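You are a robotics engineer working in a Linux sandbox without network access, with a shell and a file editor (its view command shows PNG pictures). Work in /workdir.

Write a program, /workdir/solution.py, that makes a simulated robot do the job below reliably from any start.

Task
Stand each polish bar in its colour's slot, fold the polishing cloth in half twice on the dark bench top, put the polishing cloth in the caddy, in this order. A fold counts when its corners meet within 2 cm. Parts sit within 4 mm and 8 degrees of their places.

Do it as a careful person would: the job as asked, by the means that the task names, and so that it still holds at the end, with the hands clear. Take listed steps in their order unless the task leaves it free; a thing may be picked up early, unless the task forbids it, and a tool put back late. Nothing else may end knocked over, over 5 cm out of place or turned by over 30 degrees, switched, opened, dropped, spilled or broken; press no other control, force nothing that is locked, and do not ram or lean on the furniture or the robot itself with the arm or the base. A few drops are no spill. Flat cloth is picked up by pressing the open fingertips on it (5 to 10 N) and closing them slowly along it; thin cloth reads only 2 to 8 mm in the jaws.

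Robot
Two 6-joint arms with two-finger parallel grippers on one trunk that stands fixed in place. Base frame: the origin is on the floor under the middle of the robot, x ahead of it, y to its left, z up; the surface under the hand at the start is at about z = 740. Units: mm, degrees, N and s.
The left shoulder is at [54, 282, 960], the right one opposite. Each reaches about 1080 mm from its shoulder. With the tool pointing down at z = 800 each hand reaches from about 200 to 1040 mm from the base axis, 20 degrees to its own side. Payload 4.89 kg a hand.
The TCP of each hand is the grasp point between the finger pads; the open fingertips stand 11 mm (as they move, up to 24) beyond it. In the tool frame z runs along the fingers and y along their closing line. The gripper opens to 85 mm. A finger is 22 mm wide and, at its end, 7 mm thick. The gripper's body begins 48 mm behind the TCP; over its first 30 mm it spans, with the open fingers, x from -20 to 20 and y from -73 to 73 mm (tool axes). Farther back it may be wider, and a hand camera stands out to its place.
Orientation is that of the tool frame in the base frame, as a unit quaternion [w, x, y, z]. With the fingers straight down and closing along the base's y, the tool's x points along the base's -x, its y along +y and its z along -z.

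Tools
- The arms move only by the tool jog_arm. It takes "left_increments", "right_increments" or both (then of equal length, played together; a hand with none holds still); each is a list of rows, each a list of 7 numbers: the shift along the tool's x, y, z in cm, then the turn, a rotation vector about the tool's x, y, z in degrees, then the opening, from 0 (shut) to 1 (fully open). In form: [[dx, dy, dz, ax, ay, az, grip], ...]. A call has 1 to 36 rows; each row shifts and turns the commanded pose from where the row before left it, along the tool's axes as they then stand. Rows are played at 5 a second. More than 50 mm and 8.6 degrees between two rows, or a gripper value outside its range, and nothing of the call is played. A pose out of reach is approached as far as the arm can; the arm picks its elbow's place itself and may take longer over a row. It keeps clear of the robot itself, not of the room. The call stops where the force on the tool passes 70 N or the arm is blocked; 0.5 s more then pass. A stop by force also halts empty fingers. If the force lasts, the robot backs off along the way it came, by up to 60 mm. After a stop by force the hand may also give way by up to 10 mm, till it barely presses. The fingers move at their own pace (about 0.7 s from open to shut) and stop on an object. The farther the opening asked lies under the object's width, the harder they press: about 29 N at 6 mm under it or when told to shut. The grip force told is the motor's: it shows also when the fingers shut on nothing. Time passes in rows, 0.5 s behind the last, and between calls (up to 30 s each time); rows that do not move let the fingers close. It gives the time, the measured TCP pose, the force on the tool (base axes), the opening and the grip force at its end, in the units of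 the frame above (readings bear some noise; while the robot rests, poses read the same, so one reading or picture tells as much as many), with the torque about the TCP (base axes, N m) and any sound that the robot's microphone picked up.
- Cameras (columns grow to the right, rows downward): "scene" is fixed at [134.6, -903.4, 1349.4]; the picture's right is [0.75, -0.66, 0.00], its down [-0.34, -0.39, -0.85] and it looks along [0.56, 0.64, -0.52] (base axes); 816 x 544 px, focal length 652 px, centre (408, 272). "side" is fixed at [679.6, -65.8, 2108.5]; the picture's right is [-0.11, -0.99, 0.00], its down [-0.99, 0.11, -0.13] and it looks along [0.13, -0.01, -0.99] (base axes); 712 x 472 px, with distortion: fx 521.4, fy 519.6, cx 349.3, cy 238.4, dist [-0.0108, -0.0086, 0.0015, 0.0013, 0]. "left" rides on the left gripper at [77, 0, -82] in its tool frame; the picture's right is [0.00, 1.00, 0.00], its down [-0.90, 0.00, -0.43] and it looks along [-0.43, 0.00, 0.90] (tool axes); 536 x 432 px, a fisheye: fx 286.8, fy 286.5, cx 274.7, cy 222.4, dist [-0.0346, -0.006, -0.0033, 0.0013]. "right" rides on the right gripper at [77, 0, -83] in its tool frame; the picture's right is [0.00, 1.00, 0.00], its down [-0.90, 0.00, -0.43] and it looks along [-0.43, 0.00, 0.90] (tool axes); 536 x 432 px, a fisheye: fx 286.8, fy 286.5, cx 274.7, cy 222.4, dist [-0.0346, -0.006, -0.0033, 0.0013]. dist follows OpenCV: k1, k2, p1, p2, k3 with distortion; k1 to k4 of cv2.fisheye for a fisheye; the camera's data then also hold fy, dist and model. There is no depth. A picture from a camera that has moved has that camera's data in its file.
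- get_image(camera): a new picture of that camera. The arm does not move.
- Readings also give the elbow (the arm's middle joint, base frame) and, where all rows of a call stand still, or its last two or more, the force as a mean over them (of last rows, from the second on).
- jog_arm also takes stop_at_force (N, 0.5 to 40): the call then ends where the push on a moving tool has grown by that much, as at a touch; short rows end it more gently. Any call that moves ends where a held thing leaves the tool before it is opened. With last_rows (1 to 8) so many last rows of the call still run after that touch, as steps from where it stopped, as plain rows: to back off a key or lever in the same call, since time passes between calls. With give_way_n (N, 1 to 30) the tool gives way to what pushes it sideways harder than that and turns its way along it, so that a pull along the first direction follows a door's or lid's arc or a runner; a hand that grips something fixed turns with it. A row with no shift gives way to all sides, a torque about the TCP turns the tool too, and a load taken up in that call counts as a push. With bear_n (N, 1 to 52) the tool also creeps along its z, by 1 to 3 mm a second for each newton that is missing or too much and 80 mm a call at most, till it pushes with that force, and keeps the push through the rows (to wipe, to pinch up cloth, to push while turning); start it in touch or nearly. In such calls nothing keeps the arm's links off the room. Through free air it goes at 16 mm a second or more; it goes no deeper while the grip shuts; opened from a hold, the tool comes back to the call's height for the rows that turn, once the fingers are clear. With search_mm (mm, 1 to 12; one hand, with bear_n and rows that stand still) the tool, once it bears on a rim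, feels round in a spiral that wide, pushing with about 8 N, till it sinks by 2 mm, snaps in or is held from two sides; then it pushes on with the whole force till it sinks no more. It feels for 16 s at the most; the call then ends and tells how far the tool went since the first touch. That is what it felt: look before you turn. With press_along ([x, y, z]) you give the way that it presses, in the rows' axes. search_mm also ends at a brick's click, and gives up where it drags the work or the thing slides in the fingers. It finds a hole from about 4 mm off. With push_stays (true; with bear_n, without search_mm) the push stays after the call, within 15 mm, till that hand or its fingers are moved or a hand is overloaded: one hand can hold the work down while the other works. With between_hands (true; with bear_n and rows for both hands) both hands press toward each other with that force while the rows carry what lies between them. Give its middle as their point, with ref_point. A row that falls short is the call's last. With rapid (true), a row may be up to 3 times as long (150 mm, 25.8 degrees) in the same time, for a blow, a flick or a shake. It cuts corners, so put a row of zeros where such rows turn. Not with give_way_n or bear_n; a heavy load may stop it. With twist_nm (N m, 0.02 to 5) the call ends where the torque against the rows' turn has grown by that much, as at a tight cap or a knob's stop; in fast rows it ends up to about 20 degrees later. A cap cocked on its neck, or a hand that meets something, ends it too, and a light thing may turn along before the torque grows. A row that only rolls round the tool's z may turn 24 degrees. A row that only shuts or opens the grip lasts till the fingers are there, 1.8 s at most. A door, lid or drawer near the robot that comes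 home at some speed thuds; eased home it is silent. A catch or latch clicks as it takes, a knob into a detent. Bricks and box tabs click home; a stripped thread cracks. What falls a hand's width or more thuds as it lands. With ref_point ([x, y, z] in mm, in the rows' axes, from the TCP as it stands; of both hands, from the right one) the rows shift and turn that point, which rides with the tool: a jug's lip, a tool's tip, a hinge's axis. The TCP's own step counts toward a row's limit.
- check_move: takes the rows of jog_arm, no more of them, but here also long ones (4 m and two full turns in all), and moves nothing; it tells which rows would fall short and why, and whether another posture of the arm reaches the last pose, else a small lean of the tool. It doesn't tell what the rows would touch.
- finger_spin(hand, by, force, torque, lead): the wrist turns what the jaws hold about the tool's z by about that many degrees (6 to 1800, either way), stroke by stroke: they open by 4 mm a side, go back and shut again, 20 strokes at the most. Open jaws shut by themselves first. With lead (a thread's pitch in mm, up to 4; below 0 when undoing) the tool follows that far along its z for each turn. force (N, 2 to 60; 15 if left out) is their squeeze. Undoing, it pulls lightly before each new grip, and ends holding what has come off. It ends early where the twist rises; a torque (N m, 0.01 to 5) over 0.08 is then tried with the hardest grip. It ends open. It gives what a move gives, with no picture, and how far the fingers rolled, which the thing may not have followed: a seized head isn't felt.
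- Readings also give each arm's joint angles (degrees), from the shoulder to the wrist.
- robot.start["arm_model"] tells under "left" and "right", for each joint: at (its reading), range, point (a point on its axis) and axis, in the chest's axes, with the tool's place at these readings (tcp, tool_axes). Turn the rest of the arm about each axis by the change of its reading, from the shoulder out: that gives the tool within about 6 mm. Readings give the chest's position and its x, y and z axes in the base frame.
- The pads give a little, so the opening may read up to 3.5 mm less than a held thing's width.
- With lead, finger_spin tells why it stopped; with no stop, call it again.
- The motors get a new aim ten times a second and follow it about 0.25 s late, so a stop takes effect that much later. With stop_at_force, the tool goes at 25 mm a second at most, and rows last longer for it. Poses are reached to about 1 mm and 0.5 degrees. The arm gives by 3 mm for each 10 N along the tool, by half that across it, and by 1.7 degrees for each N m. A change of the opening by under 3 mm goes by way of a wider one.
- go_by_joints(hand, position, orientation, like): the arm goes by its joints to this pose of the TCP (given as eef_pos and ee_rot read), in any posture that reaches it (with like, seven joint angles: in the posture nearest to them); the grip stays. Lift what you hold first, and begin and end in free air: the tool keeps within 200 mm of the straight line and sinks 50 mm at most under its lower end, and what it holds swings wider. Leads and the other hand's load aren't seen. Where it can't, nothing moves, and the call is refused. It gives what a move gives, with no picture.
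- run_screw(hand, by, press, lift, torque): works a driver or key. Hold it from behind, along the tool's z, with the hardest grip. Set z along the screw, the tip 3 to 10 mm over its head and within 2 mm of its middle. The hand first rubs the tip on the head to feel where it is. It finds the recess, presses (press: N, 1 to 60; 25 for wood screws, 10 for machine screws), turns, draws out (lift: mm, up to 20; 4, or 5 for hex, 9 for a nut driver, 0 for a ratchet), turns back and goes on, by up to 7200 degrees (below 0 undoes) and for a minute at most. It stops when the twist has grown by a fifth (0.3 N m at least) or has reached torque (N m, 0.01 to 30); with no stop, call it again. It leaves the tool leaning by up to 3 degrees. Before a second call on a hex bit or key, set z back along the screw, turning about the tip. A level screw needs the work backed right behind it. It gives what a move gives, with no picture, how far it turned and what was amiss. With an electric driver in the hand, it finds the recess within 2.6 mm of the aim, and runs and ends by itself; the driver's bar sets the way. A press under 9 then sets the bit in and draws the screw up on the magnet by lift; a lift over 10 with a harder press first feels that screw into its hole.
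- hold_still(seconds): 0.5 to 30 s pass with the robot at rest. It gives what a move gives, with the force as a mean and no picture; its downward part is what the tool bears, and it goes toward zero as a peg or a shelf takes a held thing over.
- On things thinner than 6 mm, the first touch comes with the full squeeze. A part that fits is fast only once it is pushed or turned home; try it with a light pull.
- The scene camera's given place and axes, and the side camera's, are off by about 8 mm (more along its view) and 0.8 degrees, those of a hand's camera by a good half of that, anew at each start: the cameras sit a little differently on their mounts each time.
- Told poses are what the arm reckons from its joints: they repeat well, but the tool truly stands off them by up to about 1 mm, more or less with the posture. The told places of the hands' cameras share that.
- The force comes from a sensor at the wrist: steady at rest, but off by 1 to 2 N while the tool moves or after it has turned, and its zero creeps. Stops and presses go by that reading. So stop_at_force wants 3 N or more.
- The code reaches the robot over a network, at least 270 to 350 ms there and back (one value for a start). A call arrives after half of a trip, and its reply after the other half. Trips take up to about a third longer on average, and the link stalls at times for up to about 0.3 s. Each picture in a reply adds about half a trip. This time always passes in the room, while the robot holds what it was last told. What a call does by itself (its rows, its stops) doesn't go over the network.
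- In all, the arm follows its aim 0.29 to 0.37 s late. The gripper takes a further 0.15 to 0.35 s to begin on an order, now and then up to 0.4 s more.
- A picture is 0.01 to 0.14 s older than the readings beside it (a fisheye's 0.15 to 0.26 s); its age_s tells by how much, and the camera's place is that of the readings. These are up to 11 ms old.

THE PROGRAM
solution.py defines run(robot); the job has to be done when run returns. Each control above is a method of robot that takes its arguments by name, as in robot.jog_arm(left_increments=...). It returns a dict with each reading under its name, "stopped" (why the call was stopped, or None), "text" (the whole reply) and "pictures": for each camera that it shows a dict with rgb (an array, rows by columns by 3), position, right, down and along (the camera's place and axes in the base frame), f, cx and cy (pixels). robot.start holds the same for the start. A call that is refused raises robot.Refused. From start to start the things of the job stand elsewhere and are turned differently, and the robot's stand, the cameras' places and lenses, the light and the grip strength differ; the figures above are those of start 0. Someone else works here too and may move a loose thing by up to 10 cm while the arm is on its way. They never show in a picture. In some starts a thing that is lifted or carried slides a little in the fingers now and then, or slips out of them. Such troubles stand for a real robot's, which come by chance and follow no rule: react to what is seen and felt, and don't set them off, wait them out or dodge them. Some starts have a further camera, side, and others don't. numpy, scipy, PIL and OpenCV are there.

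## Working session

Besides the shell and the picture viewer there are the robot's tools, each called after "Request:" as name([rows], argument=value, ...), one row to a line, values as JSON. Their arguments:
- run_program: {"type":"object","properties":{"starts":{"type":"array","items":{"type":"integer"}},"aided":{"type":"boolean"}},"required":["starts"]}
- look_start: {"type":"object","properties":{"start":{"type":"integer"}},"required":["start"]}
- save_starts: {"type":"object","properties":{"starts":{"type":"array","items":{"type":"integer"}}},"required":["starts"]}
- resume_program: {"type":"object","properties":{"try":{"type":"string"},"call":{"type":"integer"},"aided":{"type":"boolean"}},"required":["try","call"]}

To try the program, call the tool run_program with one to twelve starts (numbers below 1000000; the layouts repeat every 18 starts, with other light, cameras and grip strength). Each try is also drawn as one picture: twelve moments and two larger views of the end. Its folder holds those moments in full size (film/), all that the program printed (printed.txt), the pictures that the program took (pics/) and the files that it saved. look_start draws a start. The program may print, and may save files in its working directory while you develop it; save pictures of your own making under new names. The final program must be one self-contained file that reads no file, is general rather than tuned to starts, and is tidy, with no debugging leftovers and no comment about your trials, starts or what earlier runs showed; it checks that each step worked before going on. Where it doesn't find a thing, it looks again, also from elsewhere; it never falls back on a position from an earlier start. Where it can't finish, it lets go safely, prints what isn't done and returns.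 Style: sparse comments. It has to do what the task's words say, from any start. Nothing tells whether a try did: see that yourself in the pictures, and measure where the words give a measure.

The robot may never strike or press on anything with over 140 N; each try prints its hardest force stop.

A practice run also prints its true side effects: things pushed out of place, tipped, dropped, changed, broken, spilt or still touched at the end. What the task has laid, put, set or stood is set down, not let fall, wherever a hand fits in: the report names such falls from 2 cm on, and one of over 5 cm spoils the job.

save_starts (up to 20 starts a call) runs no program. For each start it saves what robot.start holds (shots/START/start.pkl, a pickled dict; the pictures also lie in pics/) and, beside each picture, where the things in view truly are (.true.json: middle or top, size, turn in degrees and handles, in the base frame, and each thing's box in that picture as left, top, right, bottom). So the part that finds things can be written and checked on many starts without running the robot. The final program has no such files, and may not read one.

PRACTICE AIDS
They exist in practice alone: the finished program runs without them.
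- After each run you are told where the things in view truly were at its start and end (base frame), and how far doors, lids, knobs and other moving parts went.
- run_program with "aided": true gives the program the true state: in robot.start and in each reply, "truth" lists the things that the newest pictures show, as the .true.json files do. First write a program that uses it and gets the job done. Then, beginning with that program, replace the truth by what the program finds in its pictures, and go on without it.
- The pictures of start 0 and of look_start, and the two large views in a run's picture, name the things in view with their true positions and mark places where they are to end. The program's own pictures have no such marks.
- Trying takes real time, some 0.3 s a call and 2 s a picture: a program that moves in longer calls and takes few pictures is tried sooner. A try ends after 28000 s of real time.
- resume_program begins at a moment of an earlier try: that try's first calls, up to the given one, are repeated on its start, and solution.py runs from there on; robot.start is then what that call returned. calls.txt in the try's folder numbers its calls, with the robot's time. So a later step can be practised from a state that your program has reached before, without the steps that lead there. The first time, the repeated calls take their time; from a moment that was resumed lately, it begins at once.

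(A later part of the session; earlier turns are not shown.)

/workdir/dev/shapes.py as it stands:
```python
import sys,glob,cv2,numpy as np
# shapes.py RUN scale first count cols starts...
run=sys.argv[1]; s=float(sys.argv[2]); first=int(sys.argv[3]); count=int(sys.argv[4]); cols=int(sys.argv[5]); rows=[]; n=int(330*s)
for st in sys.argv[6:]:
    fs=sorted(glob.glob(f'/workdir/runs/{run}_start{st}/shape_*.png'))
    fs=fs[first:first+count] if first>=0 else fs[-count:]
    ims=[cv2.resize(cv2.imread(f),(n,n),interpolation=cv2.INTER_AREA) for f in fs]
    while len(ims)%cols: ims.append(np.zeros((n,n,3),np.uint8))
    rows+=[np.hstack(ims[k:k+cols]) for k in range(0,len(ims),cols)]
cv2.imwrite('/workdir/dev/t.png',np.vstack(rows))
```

Request:
run_program(starts=[1014,1015,1016,1017,1018,1020,1022,1024], aided=true)

```text
start 1014: the program ran to its end; ended at 960 s after 440 calls; force stops 0; side effects: none; picture: runs/028_start1014/film.png
truly, at the start (base frame, mm): black polish bar middle [647.0, 57.0, 777.0], turned -72.0 degrees; brown polish bar middle [751.0, 462.0, 777.0], turned -60.0 degrees; white polish bar middle [664.0, -357.0, 777.0], turned -77.0 degrees; green polish bar middle [723.0, 288.0, 777.0], turned -10.0 degrees; blue polish bar middle [670.0, -481.0, 777.0], turned 145.0 degrees; red polish bar middle [764.0, 228.0, 777.0], turned 154.0 degrees; polishing cloth middle [930.0, 305.0, 757.0], its own corners [[833.0, 346.0, 748.0], [905.0, 303.0, 741.0], [915.0, 239.0, 744.0], [1001.0, 399.0, 741.0]], 26% lying open; dark bench top top [945.0, 10.0, 740.0], turned -90.0 degrees; caddy top [821.0, -320.0, 748.0], turned -90.0 degrees; caddy middle [844.0, -320.0, 758.0], turned -90.0 degrees
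truly, at the end (base frame, mm): black polish bar middle [954.0, -233.0, 785.0], turned -90.0 degrees; brown polish bar middle [953.0, -268.0, 785.0], turned -89.0 degrees; white polish bar middle [954.0, -304.0, 785.0], turned -90.0 degrees; green polish bar middle [954.0, -338.0, 785.0], turned -90.0 degrees; blue polish bar middle [952.0, -374.0, 785.0], turned 90.0 degrees; red polish bar middle [953.0, -408.0, 785.0], turned 88.0 degrees; polishing cloth middle [826.0, -323.0, 752.0], its own corners [[909.0, -257.0, 750.0], [905.0, -253.0, 758.0], [908.0, -252.0, 756.0], [905.0, -256.0, 751.0]], 26% lying open; dark bench top top [945.0, 10.0, 740.0], turned -90.0 degrees; caddy top [820.0, -320.0, 748.0], turned -90.0 degrees; caddy middle [843.0, -320.0, 758.0], turned -90.0 degrees
The bars stand in their slots and the folded cloth lies in the caddy.

start 1015: the program ran to its end; ended at 740 s after 342 calls; force stops 0; side effects: none; picture: runs/028_start1015/film.png
truly, at the start (base frame, mm): black polish bar middle [754.0, -264.0, 777.0], turned 171.0 degrees; brown polish bar middle [849.0, 307.0, 777.0], turned -156.0 degrees; white polish bar middle [702.0, -497.0, 777.0], turned -124.0 degrees; green polish bar middle [906.0, 99.0, 777.0], turned -115.0 degrees; blue polish bar middle [729.0, -134.0, 777.0], turned -2.0 degrees; red polish bar middle [720.0, -48.0, 777.0], turned -101.0 degrees; polishing cloth middle [991.0, 209.0, 760.0], its own corners [[898.0, 263.0, 742.0], [956.0, 196.0, 741.0], [940.0, 159.0, 741.0], [1078.0, 273.0, 741.0]], 22% lying open; dark bench top top [995.0, -90.0, 740.0], turned -90.0 degrees; caddy top [871.0, -420.0, 748.0], turned -90.0 degrees
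truly, at the end (base frame, mm): black polish bar middle [1002.0, -333.0, 785.0], turned 90.0 degrees; brown polish bar middle [1002.0, -368.0, 785.0], turned 88.0 degrees; white polish bar middle [1001.0, -402.0, 785.0], turned -91.0 degrees; green polish bar middle [1002.0, -438.0, 785.0], turned -90.0 degrees; blue polish bar middle [1002.0, -473.0, 785.0], turned -90.0 degrees; red polish bar middle [1001.0, -508.0, 785.0], turned -90.0 degrees; polishing cloth middle [870.0, -421.0, 752.0], its own corners [[952.0, -354.0, 749.0], [949.0, -352.0, 760.0], [951.0, -349.0, 759.0], [950.0, -353.0, 756.0]], 25% lying open; dark bench top top [995.0, -90.0, 740.0], turned -90.0 degrees; caddy top [869.0, -420.0, 748.0], turned -90.0 degrees; caddy middle [892.0, -420.0, 758.0], turned -90.0 degrees
The bars stand in their slots and the folded cloth lies in the caddy.

start 1016: the program ran to its end; ended at 687 s after 316 calls; force stops 0; side effects: none; picture: runs/028_start1016/film.png
truly, at the start (base frame, mm): black polish bar middle [815.0, -532.0, 777.0], turned 118.0 degrees; brown polish bar middle [903.0, -14.0, 777.0], turned -81.0 degrees; white polish bar middle [681.0, -385.0, 777.0], turned -18.0 degrees; green polish bar middle [707.0, 307.0, 777.0], turned 105.0 degrees; blue polish bar middle [661.0, -570.0, 777.0], turned 34.0 degrees; red polish bar middle [801.0, 409.0, 777.0], turned 70.0 degrees; polishing cloth middle [886.0, 261.0, 757.0], its own corners [[797.0, 322.0, 741.0], [864.0, 268.0, 746.0], [877.0, 194.0, 765.0], [935.0, 363.0, 741.0]], 26% lying open; dark bench top top [945.0, -90.0, 740.0], turned -90.0 degrees; caddy top [808.0, -212.0, 748.0], turned 90.0 degrees; caddy middle [785.0, -212.0, 758.0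], turned 90.0 degrees
truly, at the end (base frame, mm): black polish bar middle [674.0, -299.0, 785.0], turned 90.0 degrees; brown polish bar middle [675.0, -264.0, 785.0], turned -90.0 degrees; white polish bar middle [675.0, -229.0, 785.0], turned -90.0 degrees; green polish bar middle [675.0, -194.0, 785.0], turned 89.0 degrees; blue polish bar middle [676.0, -159.0, 785.0], turned 90.0 degrees; red polish bar middle [676.0, -124.0, 785.0], turned 89.0 degrees; polishing cloth middle [812.0, -216.0, 752.0], its own corners [[896.0, -150.0, 749.0], [892.0, -145.0, 757.0], [893.0, -142.0, 755.0], [896.0, -151.0, 751.0]], 26% lying open; dark bench top top [945.0, -90.0, 740.0], turned -90.0 degrees; caddy top [808.0, -212.0, 748.0], turned 90.0 degrees; caddy middle [785.0, -212.0, 758.0], turned 90.0 degrees
The bars stand in their slots and the folded cloth lies in the caddy.

start 1017: the program ran to its end; ended at 801 s after 382 calls; force stops 0; side effects: none; picture: runs/028_start1017/film.png
truly, at the start (base frame, mm): black polish bar middle [694.0, -463.0, 777.0], turned -24.0 degrees; brown polish bar middle [769.0, 132.0, 777.0], turned -3.0 degrees; white polish bar middle [707.0, -226.0, 777.0], turned 125.0 degrees; green polish bar middle [715.0, 49.0, 777.0], turned 51.0 degrees; blue polish bar middle [739.0, -56.0, 777.0], turned 41.0 degrees; red polish bar middle [901.0, 136.0, 777.0], turned 160.0 degrees; polishing cloth middle [938.0, 340.0, 758.0], its own corners [[880.0, 432.0, 744.0], [917.0, 357.0, 743.0], [890.0, 187.0, 742.0], [1064.0, 374.0, 741.0]], 33% lying open; dark bench top top [995.0, -40.0, 740.0], turned -90.0 degrees; caddy top [871.0, -370.0, 748.0], turned -90.0 degrees
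truly, at the end (base frame, mm): black polish bar middle [1002.0, -283.0, 785.0], turned -90.0 degrees; brown polish bar middle [1003.0, -317.0, 785.0], turned -91.0 degrees; white polish bar middle [1001.0, -353.0, 785.0], turned 90.0 degrees; green polish bar middle [1001.0, -388.0, 785.0], turned 90.0 degrees; blue polish bar middle [1001.0, -422.0, 785.0], turned 89.0 degrees; red polish bar middle [1002.0, -457.0, 785.0], turned 90.0 degrees; polishing cloth middle [872.0, -370.0, 752.0], its own corners [[956.0, -303.0, 749.0], [949.0, -297.0, 755.0], [950.0, -296.0, 752.0], [955.0, -302.0, 750.0]], 26% lying open; dark bench top top [995.0, -40.0, 740.0], turned -90.0 degrees; caddy top [869.0, -369.0, 748.0], turned -90.0 degrees; caddy middle [892.0, -369.0, 758.0], turned -90.0 degrees
The bars stand in their slots and the folded cloth lies in the caddy.

start 1018: the program ran to its end; ended at 1322 s after 603 calls; force stops 0; side effects: kit cloth is still touched; picture: runs/028_start1018/film.png
truly, at the start (base frame, mm): black polish bar middle [709.0, -257.0, 777.0], turned -121.0 degrees; brown polish bar middle [748.0, 45.0, 777.0], turned 138.0 degrees; white polish bar middle [838.0, -158.0, 777.0], turned 82.0 degrees; green polish bar middle [850.0, 181.0, 777.0], turned 6.0 degrees; blue polish bar middle [769.0, -42.0, 777.0], turned -13.0 degrees; red polish bar middle [732.0, 143.0, 777.0], turned 20.0 degrees; polishing cloth middle [933.0, 305.0, 758.0], its own corners [[863.0, 377.0, 742.0], [916.0, 321.0, 742.0], [892.0, 249.0, 741.0], [1014.0, 394.0, 741.0]], 25% lying open; dark bench top top [995.0, -40.0, 740.0], turned -90.0 degrees; caddy top [871.0, -370.0, 748.0], turned -90.0 degrees; caddy middle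 [894.0, -370.0, 758.0], turned -90.0 degrees
truly, at the end (base frame, mm): black polish bar middle [999.0, -283.0, 785.0], turned -91.0 degrees; brown polish bar middle [999.0, -318.0, 785.0], turned 90.0 degrees; white polish bar middle [998.0, -354.0, 785.0], turned 90.0 degrees; green polish bar middle [999.0, -389.0, 785.0], turned -90.0 degrees; blue polish bar middle [999.0, -424.0, 785.0], turned -90.0 degrees; red polish bar middle [997.0, -459.0, 785.0], turned -88.0 degrees; polishing cloth middle [802.0, 8.0, 744.0], its own corners [[857.0, 206.0, 776.0], [743.0, -40.0, 742.0], [833.0, -170.0, 741.0], [620.0, 24.0, 756.0]], 63% lying open; dark bench top top [995.0, -40.0, 740.0], turned -90.0 degrees; caddy top [865.0, -370.0, 748.0], turned -90.0 degrees
eply = self.robot.jog_arm(**{h + "_increments": c.tolist() for h, c in chunk.items()}, **options)
  File "solution.py", line 1595, in jog_arm
    if time.time() - s.t0 > LIMIT: raise RuntimeError('dev limit')
                                   ^^^^^^^^^^^^^^^^^^^^^^^^^^^^^^^
RuntimeError: dev limit

start 1020: the program ran to its end; ended at 744 s after 338 calls; force stops 0; side effects: none; picture: runs/028_start1020/film.png
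truly, at the start (base frame, mm): black polish bar middle [697.0, -39.0, 777.0], turned 99.0 degrees; brown polish bar middle [877.0, 118.0, 777.0], turned -165.0 degrees; white polish bar middle [644.0, -233.0, 777.0], turned -18.0 degrees; green polish bar middle [769.0, 483.0, 777.0], turned 172.0 degrees; blue polish bar middle [763.0, 123.0, 777.0], turned 106.0 degrees; red polish bar middle [915.0, 187.0, 777.0], turned 103.0 degrees; polishing cloth middle [949.0, 301.0, 760.0], its own corners [[869.0, 365.0, 748.0], [929.0, 310.0, 741.0], [901.0, 261.0, 741.0], [1022.0, 372.0, 744.0]], 22% lying open; dark bench top top [945.0, 10.0, 740.0], turned -90.0 degrees; caddy top [821.0, -320.0, 748.0], turned -90.0 degrees; caddy middle [844.0, -320.0, 758.0], turned -90.0 degrees
truly, at the end (base frame, mm): black polish bar middle [954.0, -233.0, 785.0], turned 90.0 degrees; brown polish bar middle [953.0, -268.0, 785.0], turned 92.0 degrees; white polish bar middle [955.0, -303.0, 785.0], turned -91.0 degrees; green polish bar middle [955.0, -338.0, 785.0], turned 90.0 degrees; blue polish bar middle [954.0, -374.0, 785.0], turned 90.0 degrees; red polish bar middle [953.0, -408.0, 785.0], turned 90.0 degrees; polishing cloth middle [828.0, -324.0, 752.0], its own corners [[912.0, -259.0, 749.0], [904.0, -252.0, 758.0], [906.0, -250.0, 755.0], [912.0, -258.0, 751.0]], 26% lying open; dark bench top top [945.0, 10.0, 740.0], turned -90.0 degrees; caddy top [821.0, -320.0, 748.0], turned -90.0 degrees; caddy middle [844.0, -320.0, 758.0], turned -90.0 degrees
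The bars stand in their slots and the folded cloth lies in the caddy.

start 1022: the program ran to its end; ended at 658 s after 305 calls; force stops 0; side effects: none; picture: runs/028_start1022/film.png
truly, at the start (base frame, mm): black polish bar middle [670.0, -195.0, 777.0], turned -45.0 degrees; brown polish bar middle [813.0, 96.0, 777.0], turned -80.0 degrees; white polish bar middle [651.0, -481.0, 777.0], turned -87.0 degrees; green polish bar middle [720.0, 83.0, 777.0], turned -45.0 degrees; blue polish bar middle [669.0, 142.0, 777.0], turned 108.0 degrees; red polish bar middle [734.0, 245.0, 777.0], turned -100.0 degrees; polishing cloth middle [926.0, 306.0, 759.0], its own corners [[863.0, 397.0, 741.0], [907.0, 321.0, 742.0], [863.0, 197.0, 759.0], [1052.0, 347.0, 741.0]], 29% lying open; dark bench top top [945.0, 10.0, 740.0], turned -90.0 degrees; caddy top [821.0, -320.0, 748.0], turned -90.0 degrees; caddy middle [844.0, -320.0, 758.0], turned -90.0 degrees
truly, at the end (base frame, mm): black polish bar middle [954.0, -233.0, 785.0], turned -90.0 degrees; brown polish bar middle [953.0, -267.0, 785.0], turned -90.0 degrees; white polish bar middle [954.0, -302.0, 785.0], turned -90.0 degrees; green polish bar middle [954.0, -337.0, 785.0], turned -90.0 degrees; blue polish bar middle [953.0, -373.0, 785.0], turned 90.0 degrees; red polish bar middle [954.0, -407.0, 785.0], turned -91.0 degrees; polishing cloth middle [829.0, -322.0, 752.0], its own corners [[913.0, -256.0, 749.0], [908.0, -254.0, 756.0], [910.0, -251.0, 752.0], [914.0, -257.0, 750.0]], 26% lying open; dark bench top top [945.0, 10.0, 740.0], turned -90.0 degrees; caddy top [820.0, -320.0, 748.0], turned -90.0 degrees; caddy middle [843.0, -320.0, 758.0], turned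 -90.0 degrees
The bars stand in their slots and the folded cloth lies in the caddy.

start 1024: the program ran to its end; ended at 705 s after 335 calls; force stops 0; side effects: none; picture: runs/028_start1024/film.png
truly, at the start (base frame, mm): black polish bar middle [776.0, -475.0, 777.0], turned -166.0 degrees; brown polish bar middle [864.0, 198.0, 777.0], turned -122.0 degrees; white polish bar middle [833.0, -171.0, 777.0], turned 80.0 degrees; green polish bar middle [693.0, 261.0, 777.0], turned -17.0 degrees; blue polish bar middle [788.0, -5.0, 777.0], turned 3.0 degrees; red polish bar middle [936.0, 135.0, 777.0], turned 48.0 degrees; polishing cloth middle [894.0, 278.0, 762.0], its own corners [[834.0, 371.0, 741.0], [872.0, 290.0, 742.0], [862.0, 252.0, 773.0], [1020.0, 308.0, 741.0]], 25% lying open; dark bench top top [945.0, 10.0, 740.0], turned -90.0 degrees; caddy top [821.0, -320.0, 748.0], turned -90.0 degrees
truly, at the end (base frame, mm): black polish bar middle [954.0, -233.0, 785.0], turned -90.0 degrees; brown polish bar middle [953.0, -268.0, 785.0], turned -90.0 degrees; white polish bar middle [954.0, -304.0, 785.0], turned 90.0 degrees; green polish bar middle [954.0, -338.0, 785.0], turned -90.0 degrees; blue polish bar middle [954.0, -374.0, 785.0], turned -90.0 degrees; red polish bar middle [954.0, -408.0, 785.0], turned 90.0 degrees; polishing cloth middle [824.0, -323.0, 752.0], its own corners [[906.0, -257.0, 749.0], [903.0, -254.0, 757.0], [906.0, -251.0, 755.0], [903.0, -256.0, 751.0]], 26% lying open; dark bench top top [945.0, 10.0, 740.0], turned -90.0 degrees; caddy top [821.0, -320.0, 748.0], turned -90.0 degrees; caddy middle [844.0, -320.0, 758.0], turned -90.0 degrees
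The bars stand in their slots and the folded cloth lies in the caddy.
```

```bash
cd /workdir; python3 dev/rep.py 028
```

```text
1014 n=440 slip@25 f:None f:black slip@54 f:None f:black slip@110 f:brown slip@243 SLIP@243 s298 s208 OPEN303 ... e4/10 C(6.7,8.4 0.96 g5) ... e3/2 C(0.3,1.5 0.97 g12) C(-0.1,1.2 0.96 g9) ... TRAY-16.1 C(0.7,2.3 0.98 g10)
1015 n=342 f:white s305 s233 OPEN213 ... e7/2 C(5.6,6.1 0.96 g12) ... e1/3 C(1.3,1.8 0.95 g12) C(3.5,0.9 0.95 g11) .. TRAY-18.8 C(1.8,4.6 0.96 g12)
1016 n=316 slip@85 f:blue s373 s258 OPEN185 UNTANGLE@186 ... e6/1 C(6.4,6.9 0.97 g9) ... e3/2 C(-1.8,2.8 0.97 g12) C(-0.3,1.8 0.96 g13) .. TRAY-10.9 C(-0.3,8.8 0.94 g10)
1017 n=382 f:red slip@25 f:black slip@81 f:white s354 s274 OPEN245 ... e4/1 C(7.2,8.7 0.96 g5) ... e0/1 C(0.4,-0.4 0.97 g8) C(1.0,0.9 0.96 g8) ... TRAY-15.5 C(-0.1,5.1 0.96 g11)
1018 n=603 f:brown slip@43 f:brown slip@135 f:red s346 s218 OPEN242 ... e7/4 C(6.5,12.6 0.97 g10) s264 s267 s281 s321 s270 s310 s277 s311 s272 s296 s287 s351 Traceback@603
1020 n=338 s325 s238 OPEN209 ... e3/5 C(6.6,8.4 0.97 g3) ... e2/4 C(1.3,3.8 0.96 g11) C(2.0,3.9 0.96 g12) .. TRAY-10.1 C(2.4,11.2 0.95 g14)
1022 n=305 f:black f:brown s376 s267 OPEN176 .. e5/7 C(8.2,11.8 0.96 g6) ... e2/2 C(-0.0,1.3 0.97 g9) C(-0.3,0.8 0.97 g9) ... TRAY-10.1 C(1.2,8.2 0.95 g9)
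1024 n=335 s323 s260 OPEN198 ... e6/0 C(6.4,8.6 0.97 g6) ... e3/4 C(0.7,3.1 0.96 g10) slip@293 C(0.7,3.7 0.96 g11) ... TRAY-17.4 C(2.0,7.5 0.95 g9)
```

```bash
cd /workdir; grep -a "CHECK" runs/028*/log.txt | awk 'NR>0' | grep -a "CHECK \[1[5-7][0-9.]*, [23]" | cut -c1-220; grep -a -h "# ends" runs/028*/log.txt | cut -c1-110; ls runs/028_start1018/shape* | wc -l; python3 dev/shapes.py 028 0.5 11 48 8 1018
```

```text
runs/028_start1014/log.txt:   # CHECK [170.7, 298.6] [6.7, 8.4] 0.96 01:290 02:289 03:5 12:3 13:287 23:286 [[595.0, 166.0, 743.0], [598.0, -124.0, 748.0], [599.0, -123.0, 745.0], [598.0, 163.0, 741.0]]
runs/028_start1015/log.txt:   # CHECK [169.6, 299.5] [5.6, 6.1] 0.96 01:290 02:293 03:12 12:3 13:284 23:287 [[662.0, 156.0, 751.0], [650.0, -134.0, 745.0], [649.0, -137.0, 744.0], [662.0, 150.0, 741.0]]
runs/028_start1016/log.txt:   # CHECK [170.4, 300.7] [6.4, 6.9] 0.97 01:293 02:294 03:9 12:2 13:289 23:290 [[602.0, 298.0, 749.0], [599.0, 5.0, 745.0], [600.0, 4.0, 744.0], [604.0, 294.0, 741.0]]
runs/028_start1017/log.txt:   # CHECK [171.2, 299.4] [7.2, 8.7] 0.96 01:293 02:295 03:5 12:3 13:288 23:290 [[661.0, 157.0, 745.0], [650.0, -136.0, 743.0], [651.0, -138.0, 741.0], [662.0, 152.0, 743.0]]
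runs/028_start1018/log.txt:   # CHECK [170.5, 300.1] [6.5, 12.6] 0.97 01:291 02:293 03:10 12:2 13:289 23:291 [[664.0, 159.0, 751.0], [649.0, -132.0, 747.0], [647.0, -133.0, 746.0], [664.0, 157.0, 741.0]]
runs/028_start1020/log.txt:   # CHECK [170.6, 297.2] [6.6, 8.4] 0.97 01:290 02:289 03:3 12:2 13:291 23:290 [[600.0, 179.0, 743.0], [598.0, -111.0, 747.0], [597.0, -110.0, 745.0], [602.0, 180.0, 741.0]]
runs/028_start1022/log.txt:   # CHECK [172.2, 297.7] [8.2, 11.8] 0.96 01:291 02:293 03:6 12:4 13:288 23:290 [[605.0, 188.0, 746.0], [597.0, -103.0, 745.0], [597.0, -105.0, 742.0], [609.0, 185.0, 743.0]]
runs/028_start1024/log.txt:   # CHECK [170.4, 296.1] [6.4, 8.6] 0.97 01:290 02:290 03:6 12:5 13:290 23:290 [[594.0, 165.0, 744.0], [606.0, -125.0, 748.0], [602.0, -125.0, 745.0], [599.0, 165.0, 741.0]]
   # ends [[603.2, 165.4], [599.4, -123.7]] [4.3, 9.5] 290.26 289.06 [[792.0, 178.0, 883.0], [793.0, -115.0, 8
   # ends [[632.8, 94.7], [623.5, -72.7]] [2.7, 1.6] 168.64 167.67 [[633.0, 95.0, 742.0], [778.0, 85.0, 873.0]
   # ends [[664.4, 153.2], [652.4, -135.5]] [7.2, 2.5] 293.35 288.98 [[844.0, 147.0, 887.0], [845.0, -146.0, 8
   # ends [[677.5, 98.1], [660.2, -65.2]] [1.3, 2.8] 167.86 164.22 [[678.0, 100.0, 741.0], [826.0, 85.0, 871.0
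   # ends [[603.1, 297.8], [600.5, 5.5]] [6.1, 0.6] 293.80 292.32 [[794.0, 290.0, 888.0], [794.0, -4.0, 881.0]
   # ends [[622.7, 160.9], [623.1, -8.4]] [3.2, 2.3] 169.74 169.27 [[626.0, 161.0, 741.0], [779.0, 164.0, 871.
   # ends [[664.5, 155.9], [650.1, -136.2]] [4.2, 1.0] 290.69 292.51 [[843.0, 145.0, 890.0], [844.0, -146.0, 8
   # ends [[680.2, 83.0], [673.3, -81.4]] [0.5, 1.3] 169.39 164.51 [[679.0, 85.0, 741.0], [828.0, 83.0, 870.0]
   # ends [[660.3, 160.7], [649.9, -134.9]] [7.1, 4.4] 287.52 295.74 [[842.0, 143.0, 887.0], [843.0, -145.0, 8
   # ends [[608.8, 181.2], [602.3, -111.5]] [2.7, 5.2] 288.79 292.79 [[798.0, 177.0, 887.0], [798.0, -116.0, 8
   # ends [[626.0, 80.9], [622.2, -85.0]] [2.5, 4.3] 165.73 165.98 [[627.0, 82.0, 741.0], [778.0, 81.0, 872.0]
   # ends [[610.1, 189.2], [596.0, -107.4]] [4.8, 6.6] 285.91 296.92 [[797.0, 178.0, 889.0], [797.0, -113.0, 8
   # ends [[623.1, 91.0], [611.5, -74.4]] [2.2, 2.2] 167.30 165.82 [[621.0, 90.0, 741.0], [778.0, 83.0, 867.0]
   # ends [[596.0, 167.5], [606.4, -121.7]] [5.9, 0.4] 287.46 289.36 [[797.0, 176.0, 883.0], [796.0, -116.0, 8
   # ends [[628.2, 96.1], [615.6, -71.2]] [3.4, 3.7] 167.85 167.75 [[629.0, 95.0, 741.0], [775.0, 80.0, 875.0]
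55
```

View /workdir/dev/t.png

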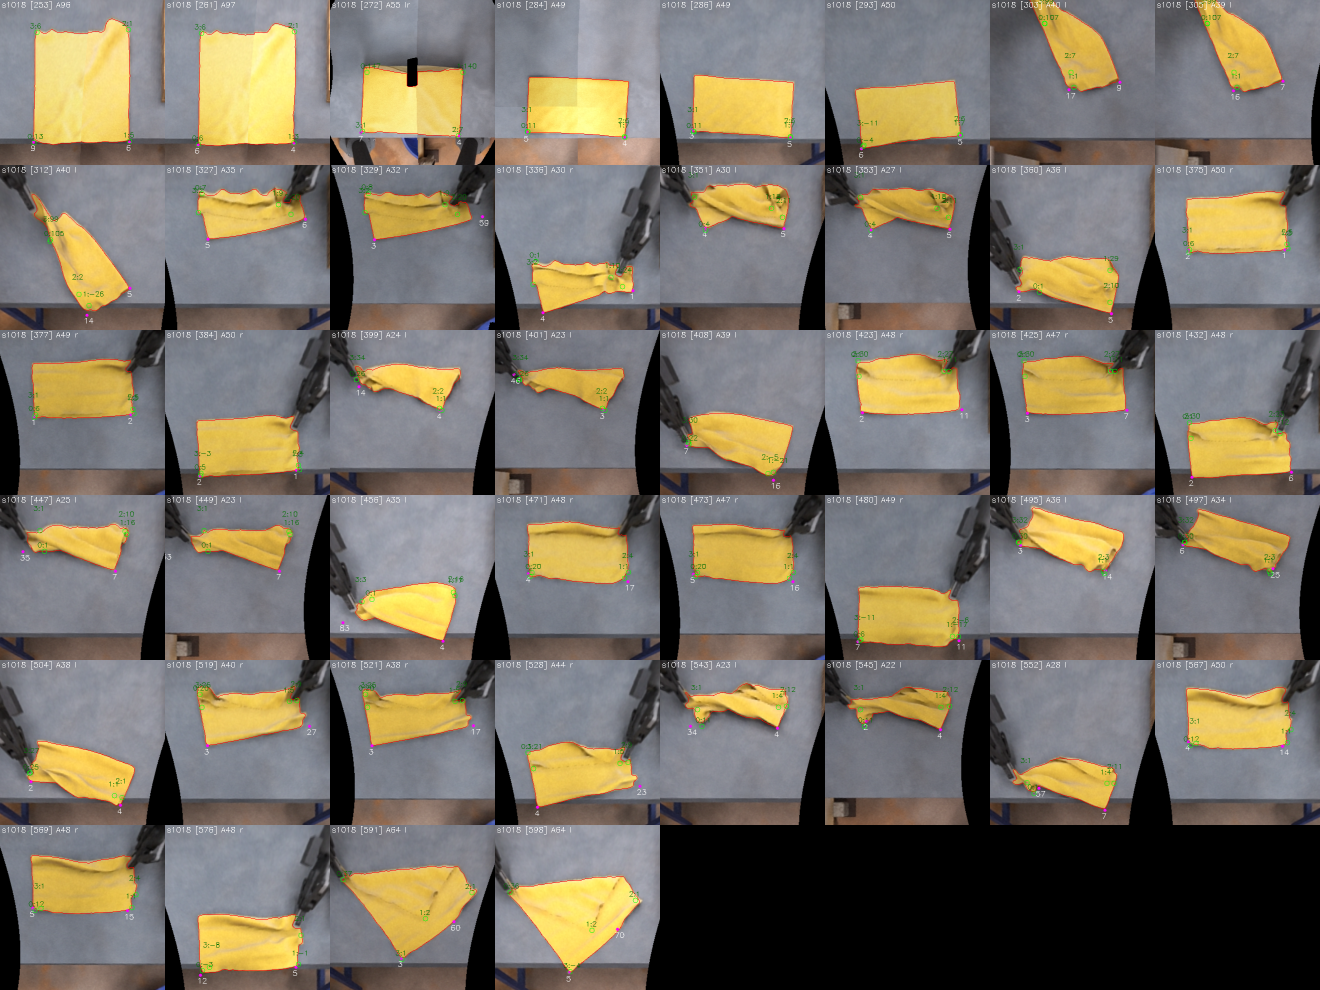

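```bash
cd /workdir; wc -l src/*.py dev/harness.py dev/m9.py; cat src/e_shape.py src/g_run.py dev/harness.py dev/m9.py dev/build.sh
```

```text
  211 src/a_geom.py
  285 src/b_fit.py
  134 src/c_arms.py
  420 src/d_bars.py
   95 src/e_shape.py
  393 src/f_cloth.py
   29 src/g_run.py
  105 dev/harness.py
    2 dev/m9.py
 1674 total


# ---------------------------------------------------------------- seeing the cloth

def fit_line(points):
    middle = points.mean(0)
    way = np.linalg.svd(points - middle, full_matrices=False)[2][0]
    return middle, way * np.sign(way @ (points[-1] - points[0]))


def cross(a, b):
    return a[0] * b[1] - a[1] * b[0]


def resampled(ring, step):
    """The closed outline, smoothed, counter-clockwise and in even steps."""
    if cv2.contourArea(ring.astype(np.float32), oriented=True) < 0:
        ring = ring[::-1]
    ring = ndimage.gaussian_filter1d(ring, 1.0, axis=0, mode="wrap")
    ring = np.vstack([ring, ring[:1]])
    run = np.concatenate([[0], np.cumsum(np.linalg.norm(np.diff(ring, axis=0), axis=1))])
    return np.column_stack([np.interp(np.arange(0, run[-1], step), run, column) for column in ring.T])


class Shape:
    """The cloth from above; each spot is taken from the view that is most nearly over it."""

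    def __init__(self, views, plan, level=BENCH + 1):
        self.plan, points = plan, plan.points(level)
        best, cloth = np.full(plan.shape, np.inf), np.zeros(plan.shape, bool)
        for view in views:
            pixels = view.project(points)
            slant = np.linalg.norm(plan.xy - view.position[:2], axis=-1) / (view.position[2] - level)
            better = view.sees(pixels) & (slant < best)
            cloth[better], best[better] = view.sample(view.likeness("cloth"), pixels[better]) > 0.5, slant[better]
        cloth = cv2.morphologyEx(cloth.astype(np.uint8), cv2.MORPH_OPEN, np.ones((3, 3), np.uint8))
        contours = cv2.findContours(cloth, cv2.RETR_EXTERNAL, cv2.CHAIN_APPROX_NONE)[0]
        self.area = max(map(cv2.contourArea, contours), default=0) * plan.step ** 2
        self.found = self.area > 3000
        if self.found:
            contour = max(contours, key=cv2.contourArea)
            self.outline = resampled(plan.place(contour[:, 0]), 1.5)
            self.depth = plan.step * ndimage.distance_transform_edt(cv2.fillPoly(0 * cloth, [contour], 1))
            self.centre = plan.xy[self.depth > 0].mean(0)

    def near(self):
        """The middle of the side nearest the robot."""
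        front = self.outline[self.outline[:, 0] < self.outline[:, 0].min() + 110]
        return np.array([front[:, 0].min(), (front[:, 1].min() + front[:, 1].max()) / 2])

    def extreme(self, way):
        return self.outline[(self.outline @ heading(way)[:2]).argmax()]

    def inside(self, wanted, margin):
        """The spot near the wanted one that has about this much cloth on all sides."""
        cost = np.linalg.norm((self.plan.xy - wanted) * (2, 1), axis=-1) + 4 * np.maximum(margin - self.depth, 0)
        return self.plan.xy[self.depth > 0][cost[self.depth > 0].argmin()]

    def corner(self, way):
        """The corner toward this bearing as its two sides give it, and a measure in mm of how spoilt it is."""
        point = self.extreme(way)
        for _ in range(3):
            ring = np.roll(self.outline, -np.linalg.norm(self.outline - point, axis=1).argmin(), 0)
            (a, u), (b, v) = fit_line(ring[14:50]), fit_line(ring[-14:-50:-1])
            point = a + u * cross(b - a, v) / max(cross(u, v), 0.3)
        skew = abs(np.degrees(np.arctan2(cross(u, v), u @ v)) - 90)
        return point, np.linalg.norm(self.outline - point, axis=1).min() + max(skew - 14, 0)

    def front(self):
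        """The left and the right one of the corners nearest the robot, and their flaws."""
        return map(np.array, zip(self.corner(135), self.corner(-135)))

    def box(self):
        """The sides of the smallest rectangle round the cloth, the shorter first, and the longer one's bearing."""
        _, sides, angle = cv2.minAreaRect(self.outline.astype(np.float32))
        return sorted(sides), angle + 90 * (sides[1] > sides[0])

    def fills(self, width, length, slack=0.0):
        """Whether the cloth covers a rectangle of this size, with no layer standing out or turned under."""
        sides = np.array(self.box()[0])
        excess = sides - np.sort([width, length])
        note('CHECK', sides, excess, self.area / sides.prod(), gaps(), TC())
        return bool(-18 < excess.min() and excess.max() < 12 + slack and self.area > 0.9 * sides.prod())


def find_edge(views):
    """How far ahead the bench's front edge runs."""
    points, score = Plan((400, -150), (850, 350), 0.5).points(BENCH)[:, ::20], 0
    for view in views:
        pixels = view.project(points)
        colour, seen = view.sample(view.colour, pixels), view.sees(pixels)
        step = np.minimum(np.linalg.norm(colour[8:] - colour[:-8], axis=-1), 40)
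        top = ndimage.uniform_filter1d(view.sample(view.likeness("bench"), pixels), 40, axis=0, origin=-20)[8:]
        score = score + (step * top * seen[8:] * seen[:-8]).sum(1)
    return points[4:-4, 0, 0][ndimage.gaussian_filter1d(score, 3).argmax()]


# ---------------------------------------------------------------- the job

def withdraw(bench):
    """Sets down whatever is still held and takes both hands clear."""
    arms = bench.arms
    for hand in HANDS:
        if arms.opening[hand] == 0 and arms.width(hand) > 0.6:
            over = shifted(arms.pose[hand], (max(bench.edge + 60 - arms.pose[hand][0], 0), 0, 0))
            arms.travel({hand: raised(over, BENCH + 60)}, BENCH + 100, park=False)
            arms.go(hand, shifted(over, (0, 0, BENCH + 30 - over[2])), step=5, stop_at_force=6)
            arms.grip(hand, arms.width(hand) + 16)
    arms.travel({hand: np.append(pose((600, 330 * SIDE[hand], 1030)), 85) for hand in HANDS})


def run(robot):
    bench = Bench(Arms(robot))
    to_do = ["stand the bars in their slots", "fold the cloth twice and put it in the caddy"]
    try:
        bench.find_all()
        place_bars(bench)
        to_do.pop(0)
        Cloth(bench).pack()
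        print("The bars stand in their slots and the folded cloth lies in the caddy.")
    except (Failure, robot.Refused) as trouble:
        print(f"Not done: {'; '.join(to_do)} ({trouble})")
    finally:
        withdraw(bench)


# ---- dev harness
import os, pickle, time, traceback
_log = open('log.txt', 'a')
START = int(''.join(ch for ch in os.getcwd().split('start')[-1].split('_')[0] if ch.isdigit()) or 0)
TRUTH = {}
LIMIT = 4200
VIEWS = []
def _fmt(x):
    if isinstance(x, Box):
        t = TRUTH.get('caddy' if x.name == 'wood' else x.name + ' polish bar')
        s = f"{x.name}{x.centre.round(1).tolist()} yaw{x.yaw:.1f} q{x.quality:.2f}"
        if t: s += f" E{(x.centre - t['centre']).round(1).tolist()},{wrap(x.yaw - t['yaw'] - 90, 180):.1f},tilt{t.get('tilt')}"
        return s
    if isinstance(x, np.ndarray): return str(x.round(1).tolist())
    if isinstance(x, float): return f'{x:.2f}'
    return str(x)
def note(*a):
    print('   #', *map(_fmt, a), file=_log, flush=True)
class Spy:
    def __init__(s, robot):
        s.r = robot; s.start = robot.start; s.Refused = robot.Refused; s.n = 0; s.t0 = time.time(); s.take(robot.start)
    def take(s, r):
        for t in r.get('truth', []) or []:
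            if 'centre' in t: TRUTH[t['name']] = t
    def jog_arm(s, **k):
        if time.time() - s.t0 > LIMIT: raise RuntimeError('dev limit')
        r = s.r.jog_arm(**k); s.n += 1; s.take(r)
        o = {a: b for a, b in k.items() if 'incr' not in a}
        for h in HANDS:
            if h + '_increments' in k:
                print(f"[{s.n}] t={r['time']:.0f}/{time.time()-s.t0:.0f} {h[0]} n={len(k[h+'_increments'])} p={r[h+'_eef_pos']} F={r[h+'_wrist_force']} w={r[h+'_gripper_width']} gf={r[h+'_gripper_force']}".replace(', ', ','), o or '', (r['stopped'] or '')[:70], file=_log, flush=True)
        return r
    def get_image(s, **k):
        r = s.r.get_image(**k); s.n += 1; s.take(r)
        c = [(np.array(x['own_corners']).astype(int).tolist(), x['lies_open'], x['top_z']) for x in r.get('truth', []) or [] if 'cloth' in x['name']]
        print(f'[{s.n}] look', k['camera'], str(c).replace(', ', ','), file=_log, flush=True)
        s.shot = r
        return r
    def __getattr__(s, k): return getattr(s.r, k)
_look = Arms.look
def _spy_look(self, hand):
    v = _look(self, hand)
    with open('views.pkl', 'ab') as f:
        pickle.dump(dict(n=self.robot.n, hand=hand, picture=self.robot.shot['pictures'][hand], tcp=v.tcp, axes=v.axes, width=v.width, error=self.errors[hand].copy(), truth=self.robot.shot.get('truth')), f)
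    return v
Arms.look = _spy_look
job = run
FORCE_REDO = [False] * 20
def run(robot):
    try:
        main(Spy(robot))
    except Exception:
        note(traceback.format_exc()); print(traceback.format_exc()[-300:])
SHAPES = [0]
def draw_shape(cloth, shape, views):
    c = TRUTH.get('polishing cloth'); plan = shape.plan; pts = plan.points(BENCH + 1)
    im = np.zeros((*plan.shape, 3), np.uint8); best = np.full(plan.shape, np.inf)
    for v in views:
        px = v.project(pts); sl = np.linalg.norm(plan.xy - v.position[:2], axis=-1) / (v.position[2] - BENCH)
        m = v.sees(px) & (sl < best); im[m] = v.sample(v.rgb, px[m])[..., ::-1]; best[m] = sl[m]
    H, W = im.shape[:2]; F = lambda xy: tuple((np.array([W - 1, H - 1]) - np.round(plan.cell(xy))).astype(int).tolist())
    if shape.found: cv2.polylines(im, [np.round(plan.cell(shape.outline)).astype(np.int32)], True, (0, 0, 255), 1)
    im = im[::-1, ::-1].copy()
    if shape.found:
        for p, f in zip(*shape.front()):
            cv2.circle(im, F(p), 3, (255, 0, 255), -1); cv2.putText(im, f'{f:.0f}', F(p + (-25, 10)), 0, .5, (255, 255, 255), 1)
    if c:
        for k, q in enumerate(c['own_corners']):
            cv2.circle(im, F(q), 5, (0, 255, 0), 1); cv2.putText(im, f'{k}:{q[2]-740:.0f}', F(np.array(q[:2]) + (12 + 16 * k * (c['lies_open'] < .55), 20)), 0, .45, (0, 110, 0), 1)
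    x = F(shape.centre)[0] if shape.found else W / 2
    im = cv2.getRectSubPix(im, (330, 330), (float(x), H - 165.5))
    n = cloth.arms.robot.n
    cv2.putText(im, f"s{START} [{n}] A{shape.area / 1000:.0f} {''.join(h[0] for h in cloth.holders)}", (3, 14), 0, .5, (255, 255, 255), 1)
def do_bars(robot):
    arms = Arms(robot); bench = Bench(arms)
    bench.find_all(); note('EDGE', bench.edge)
    save_state(bench)
    place_bars(bench)
    note('BARS DONE', robot.n)
    save_state(bench)
    return arms, bench
def save_state(bench):
    pickle.dump(dict(errors=bench.arms.errors, edge=bench.edge, caddy=(bench.caddy.centre, bench.caddy.yaw), slots=bench.slots), open('state.pkl', 'wb'))
def resume(robot, d):
    arms = Arms(robot); bench = Bench(arms)
    S = pickle.load(open('/workdir/runs/' + d + '/state.pkl', 'rb'))
    arms.errors.update(S['errors']); bench.caddy = make_caddy(*S['caddy']); bench.slots = S['slots']; bench.edge = S.get('edge', 595.0)
    bench.bars = {n: make_bar(n, bench.slot(n), bench.caddy.axes) for n in COLOURS}
    return arms, bench
def TC(): return np.array(TRUTH['polishing cloth']['own_corners'], float) if 'polishing cloth' in TRUTH else np.zeros((4, 3))
def held(arms, hand, k):
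    arms.look(hand)
    note('corner', k, 'in tool', (TC()[k] - arms.pose[hand][:3]) @ arms.axes(hand), 'w', arms.width(hand))
def dbg(arms, hands):
    for h in hands:
        arms.look(h); L = (TC() - arms.pose[h][:3]) @ arms.axes(h); k = np.linalg.norm(L - (0, 0, 20), axis=1).argsort()
        note('INTOOL', h, k[0], L[k[0]], k[1], L[k[1]], 'w', arms.width(h))
def true_k(tip, tol=9):
    e = np.linalg.norm(TC()[:, :2] - tip.point, axis=1)
    return int(e.argmin()) if e.min() < tol else None
def gaps():
    C = TC(); return ' '.join(f'{i}{j}:{dist(C[i], C[j]):.0f}' for i, j in itertools.combinations(range(4), 2))
def main(robot):
    job(robot)
#!/bin/sh
cd /workdir; cat src/[a-z]_*.py dev/harness.py "$@" > solution.py; python3 -c "import ast;ast.parse(open('solution.py').read())"
```

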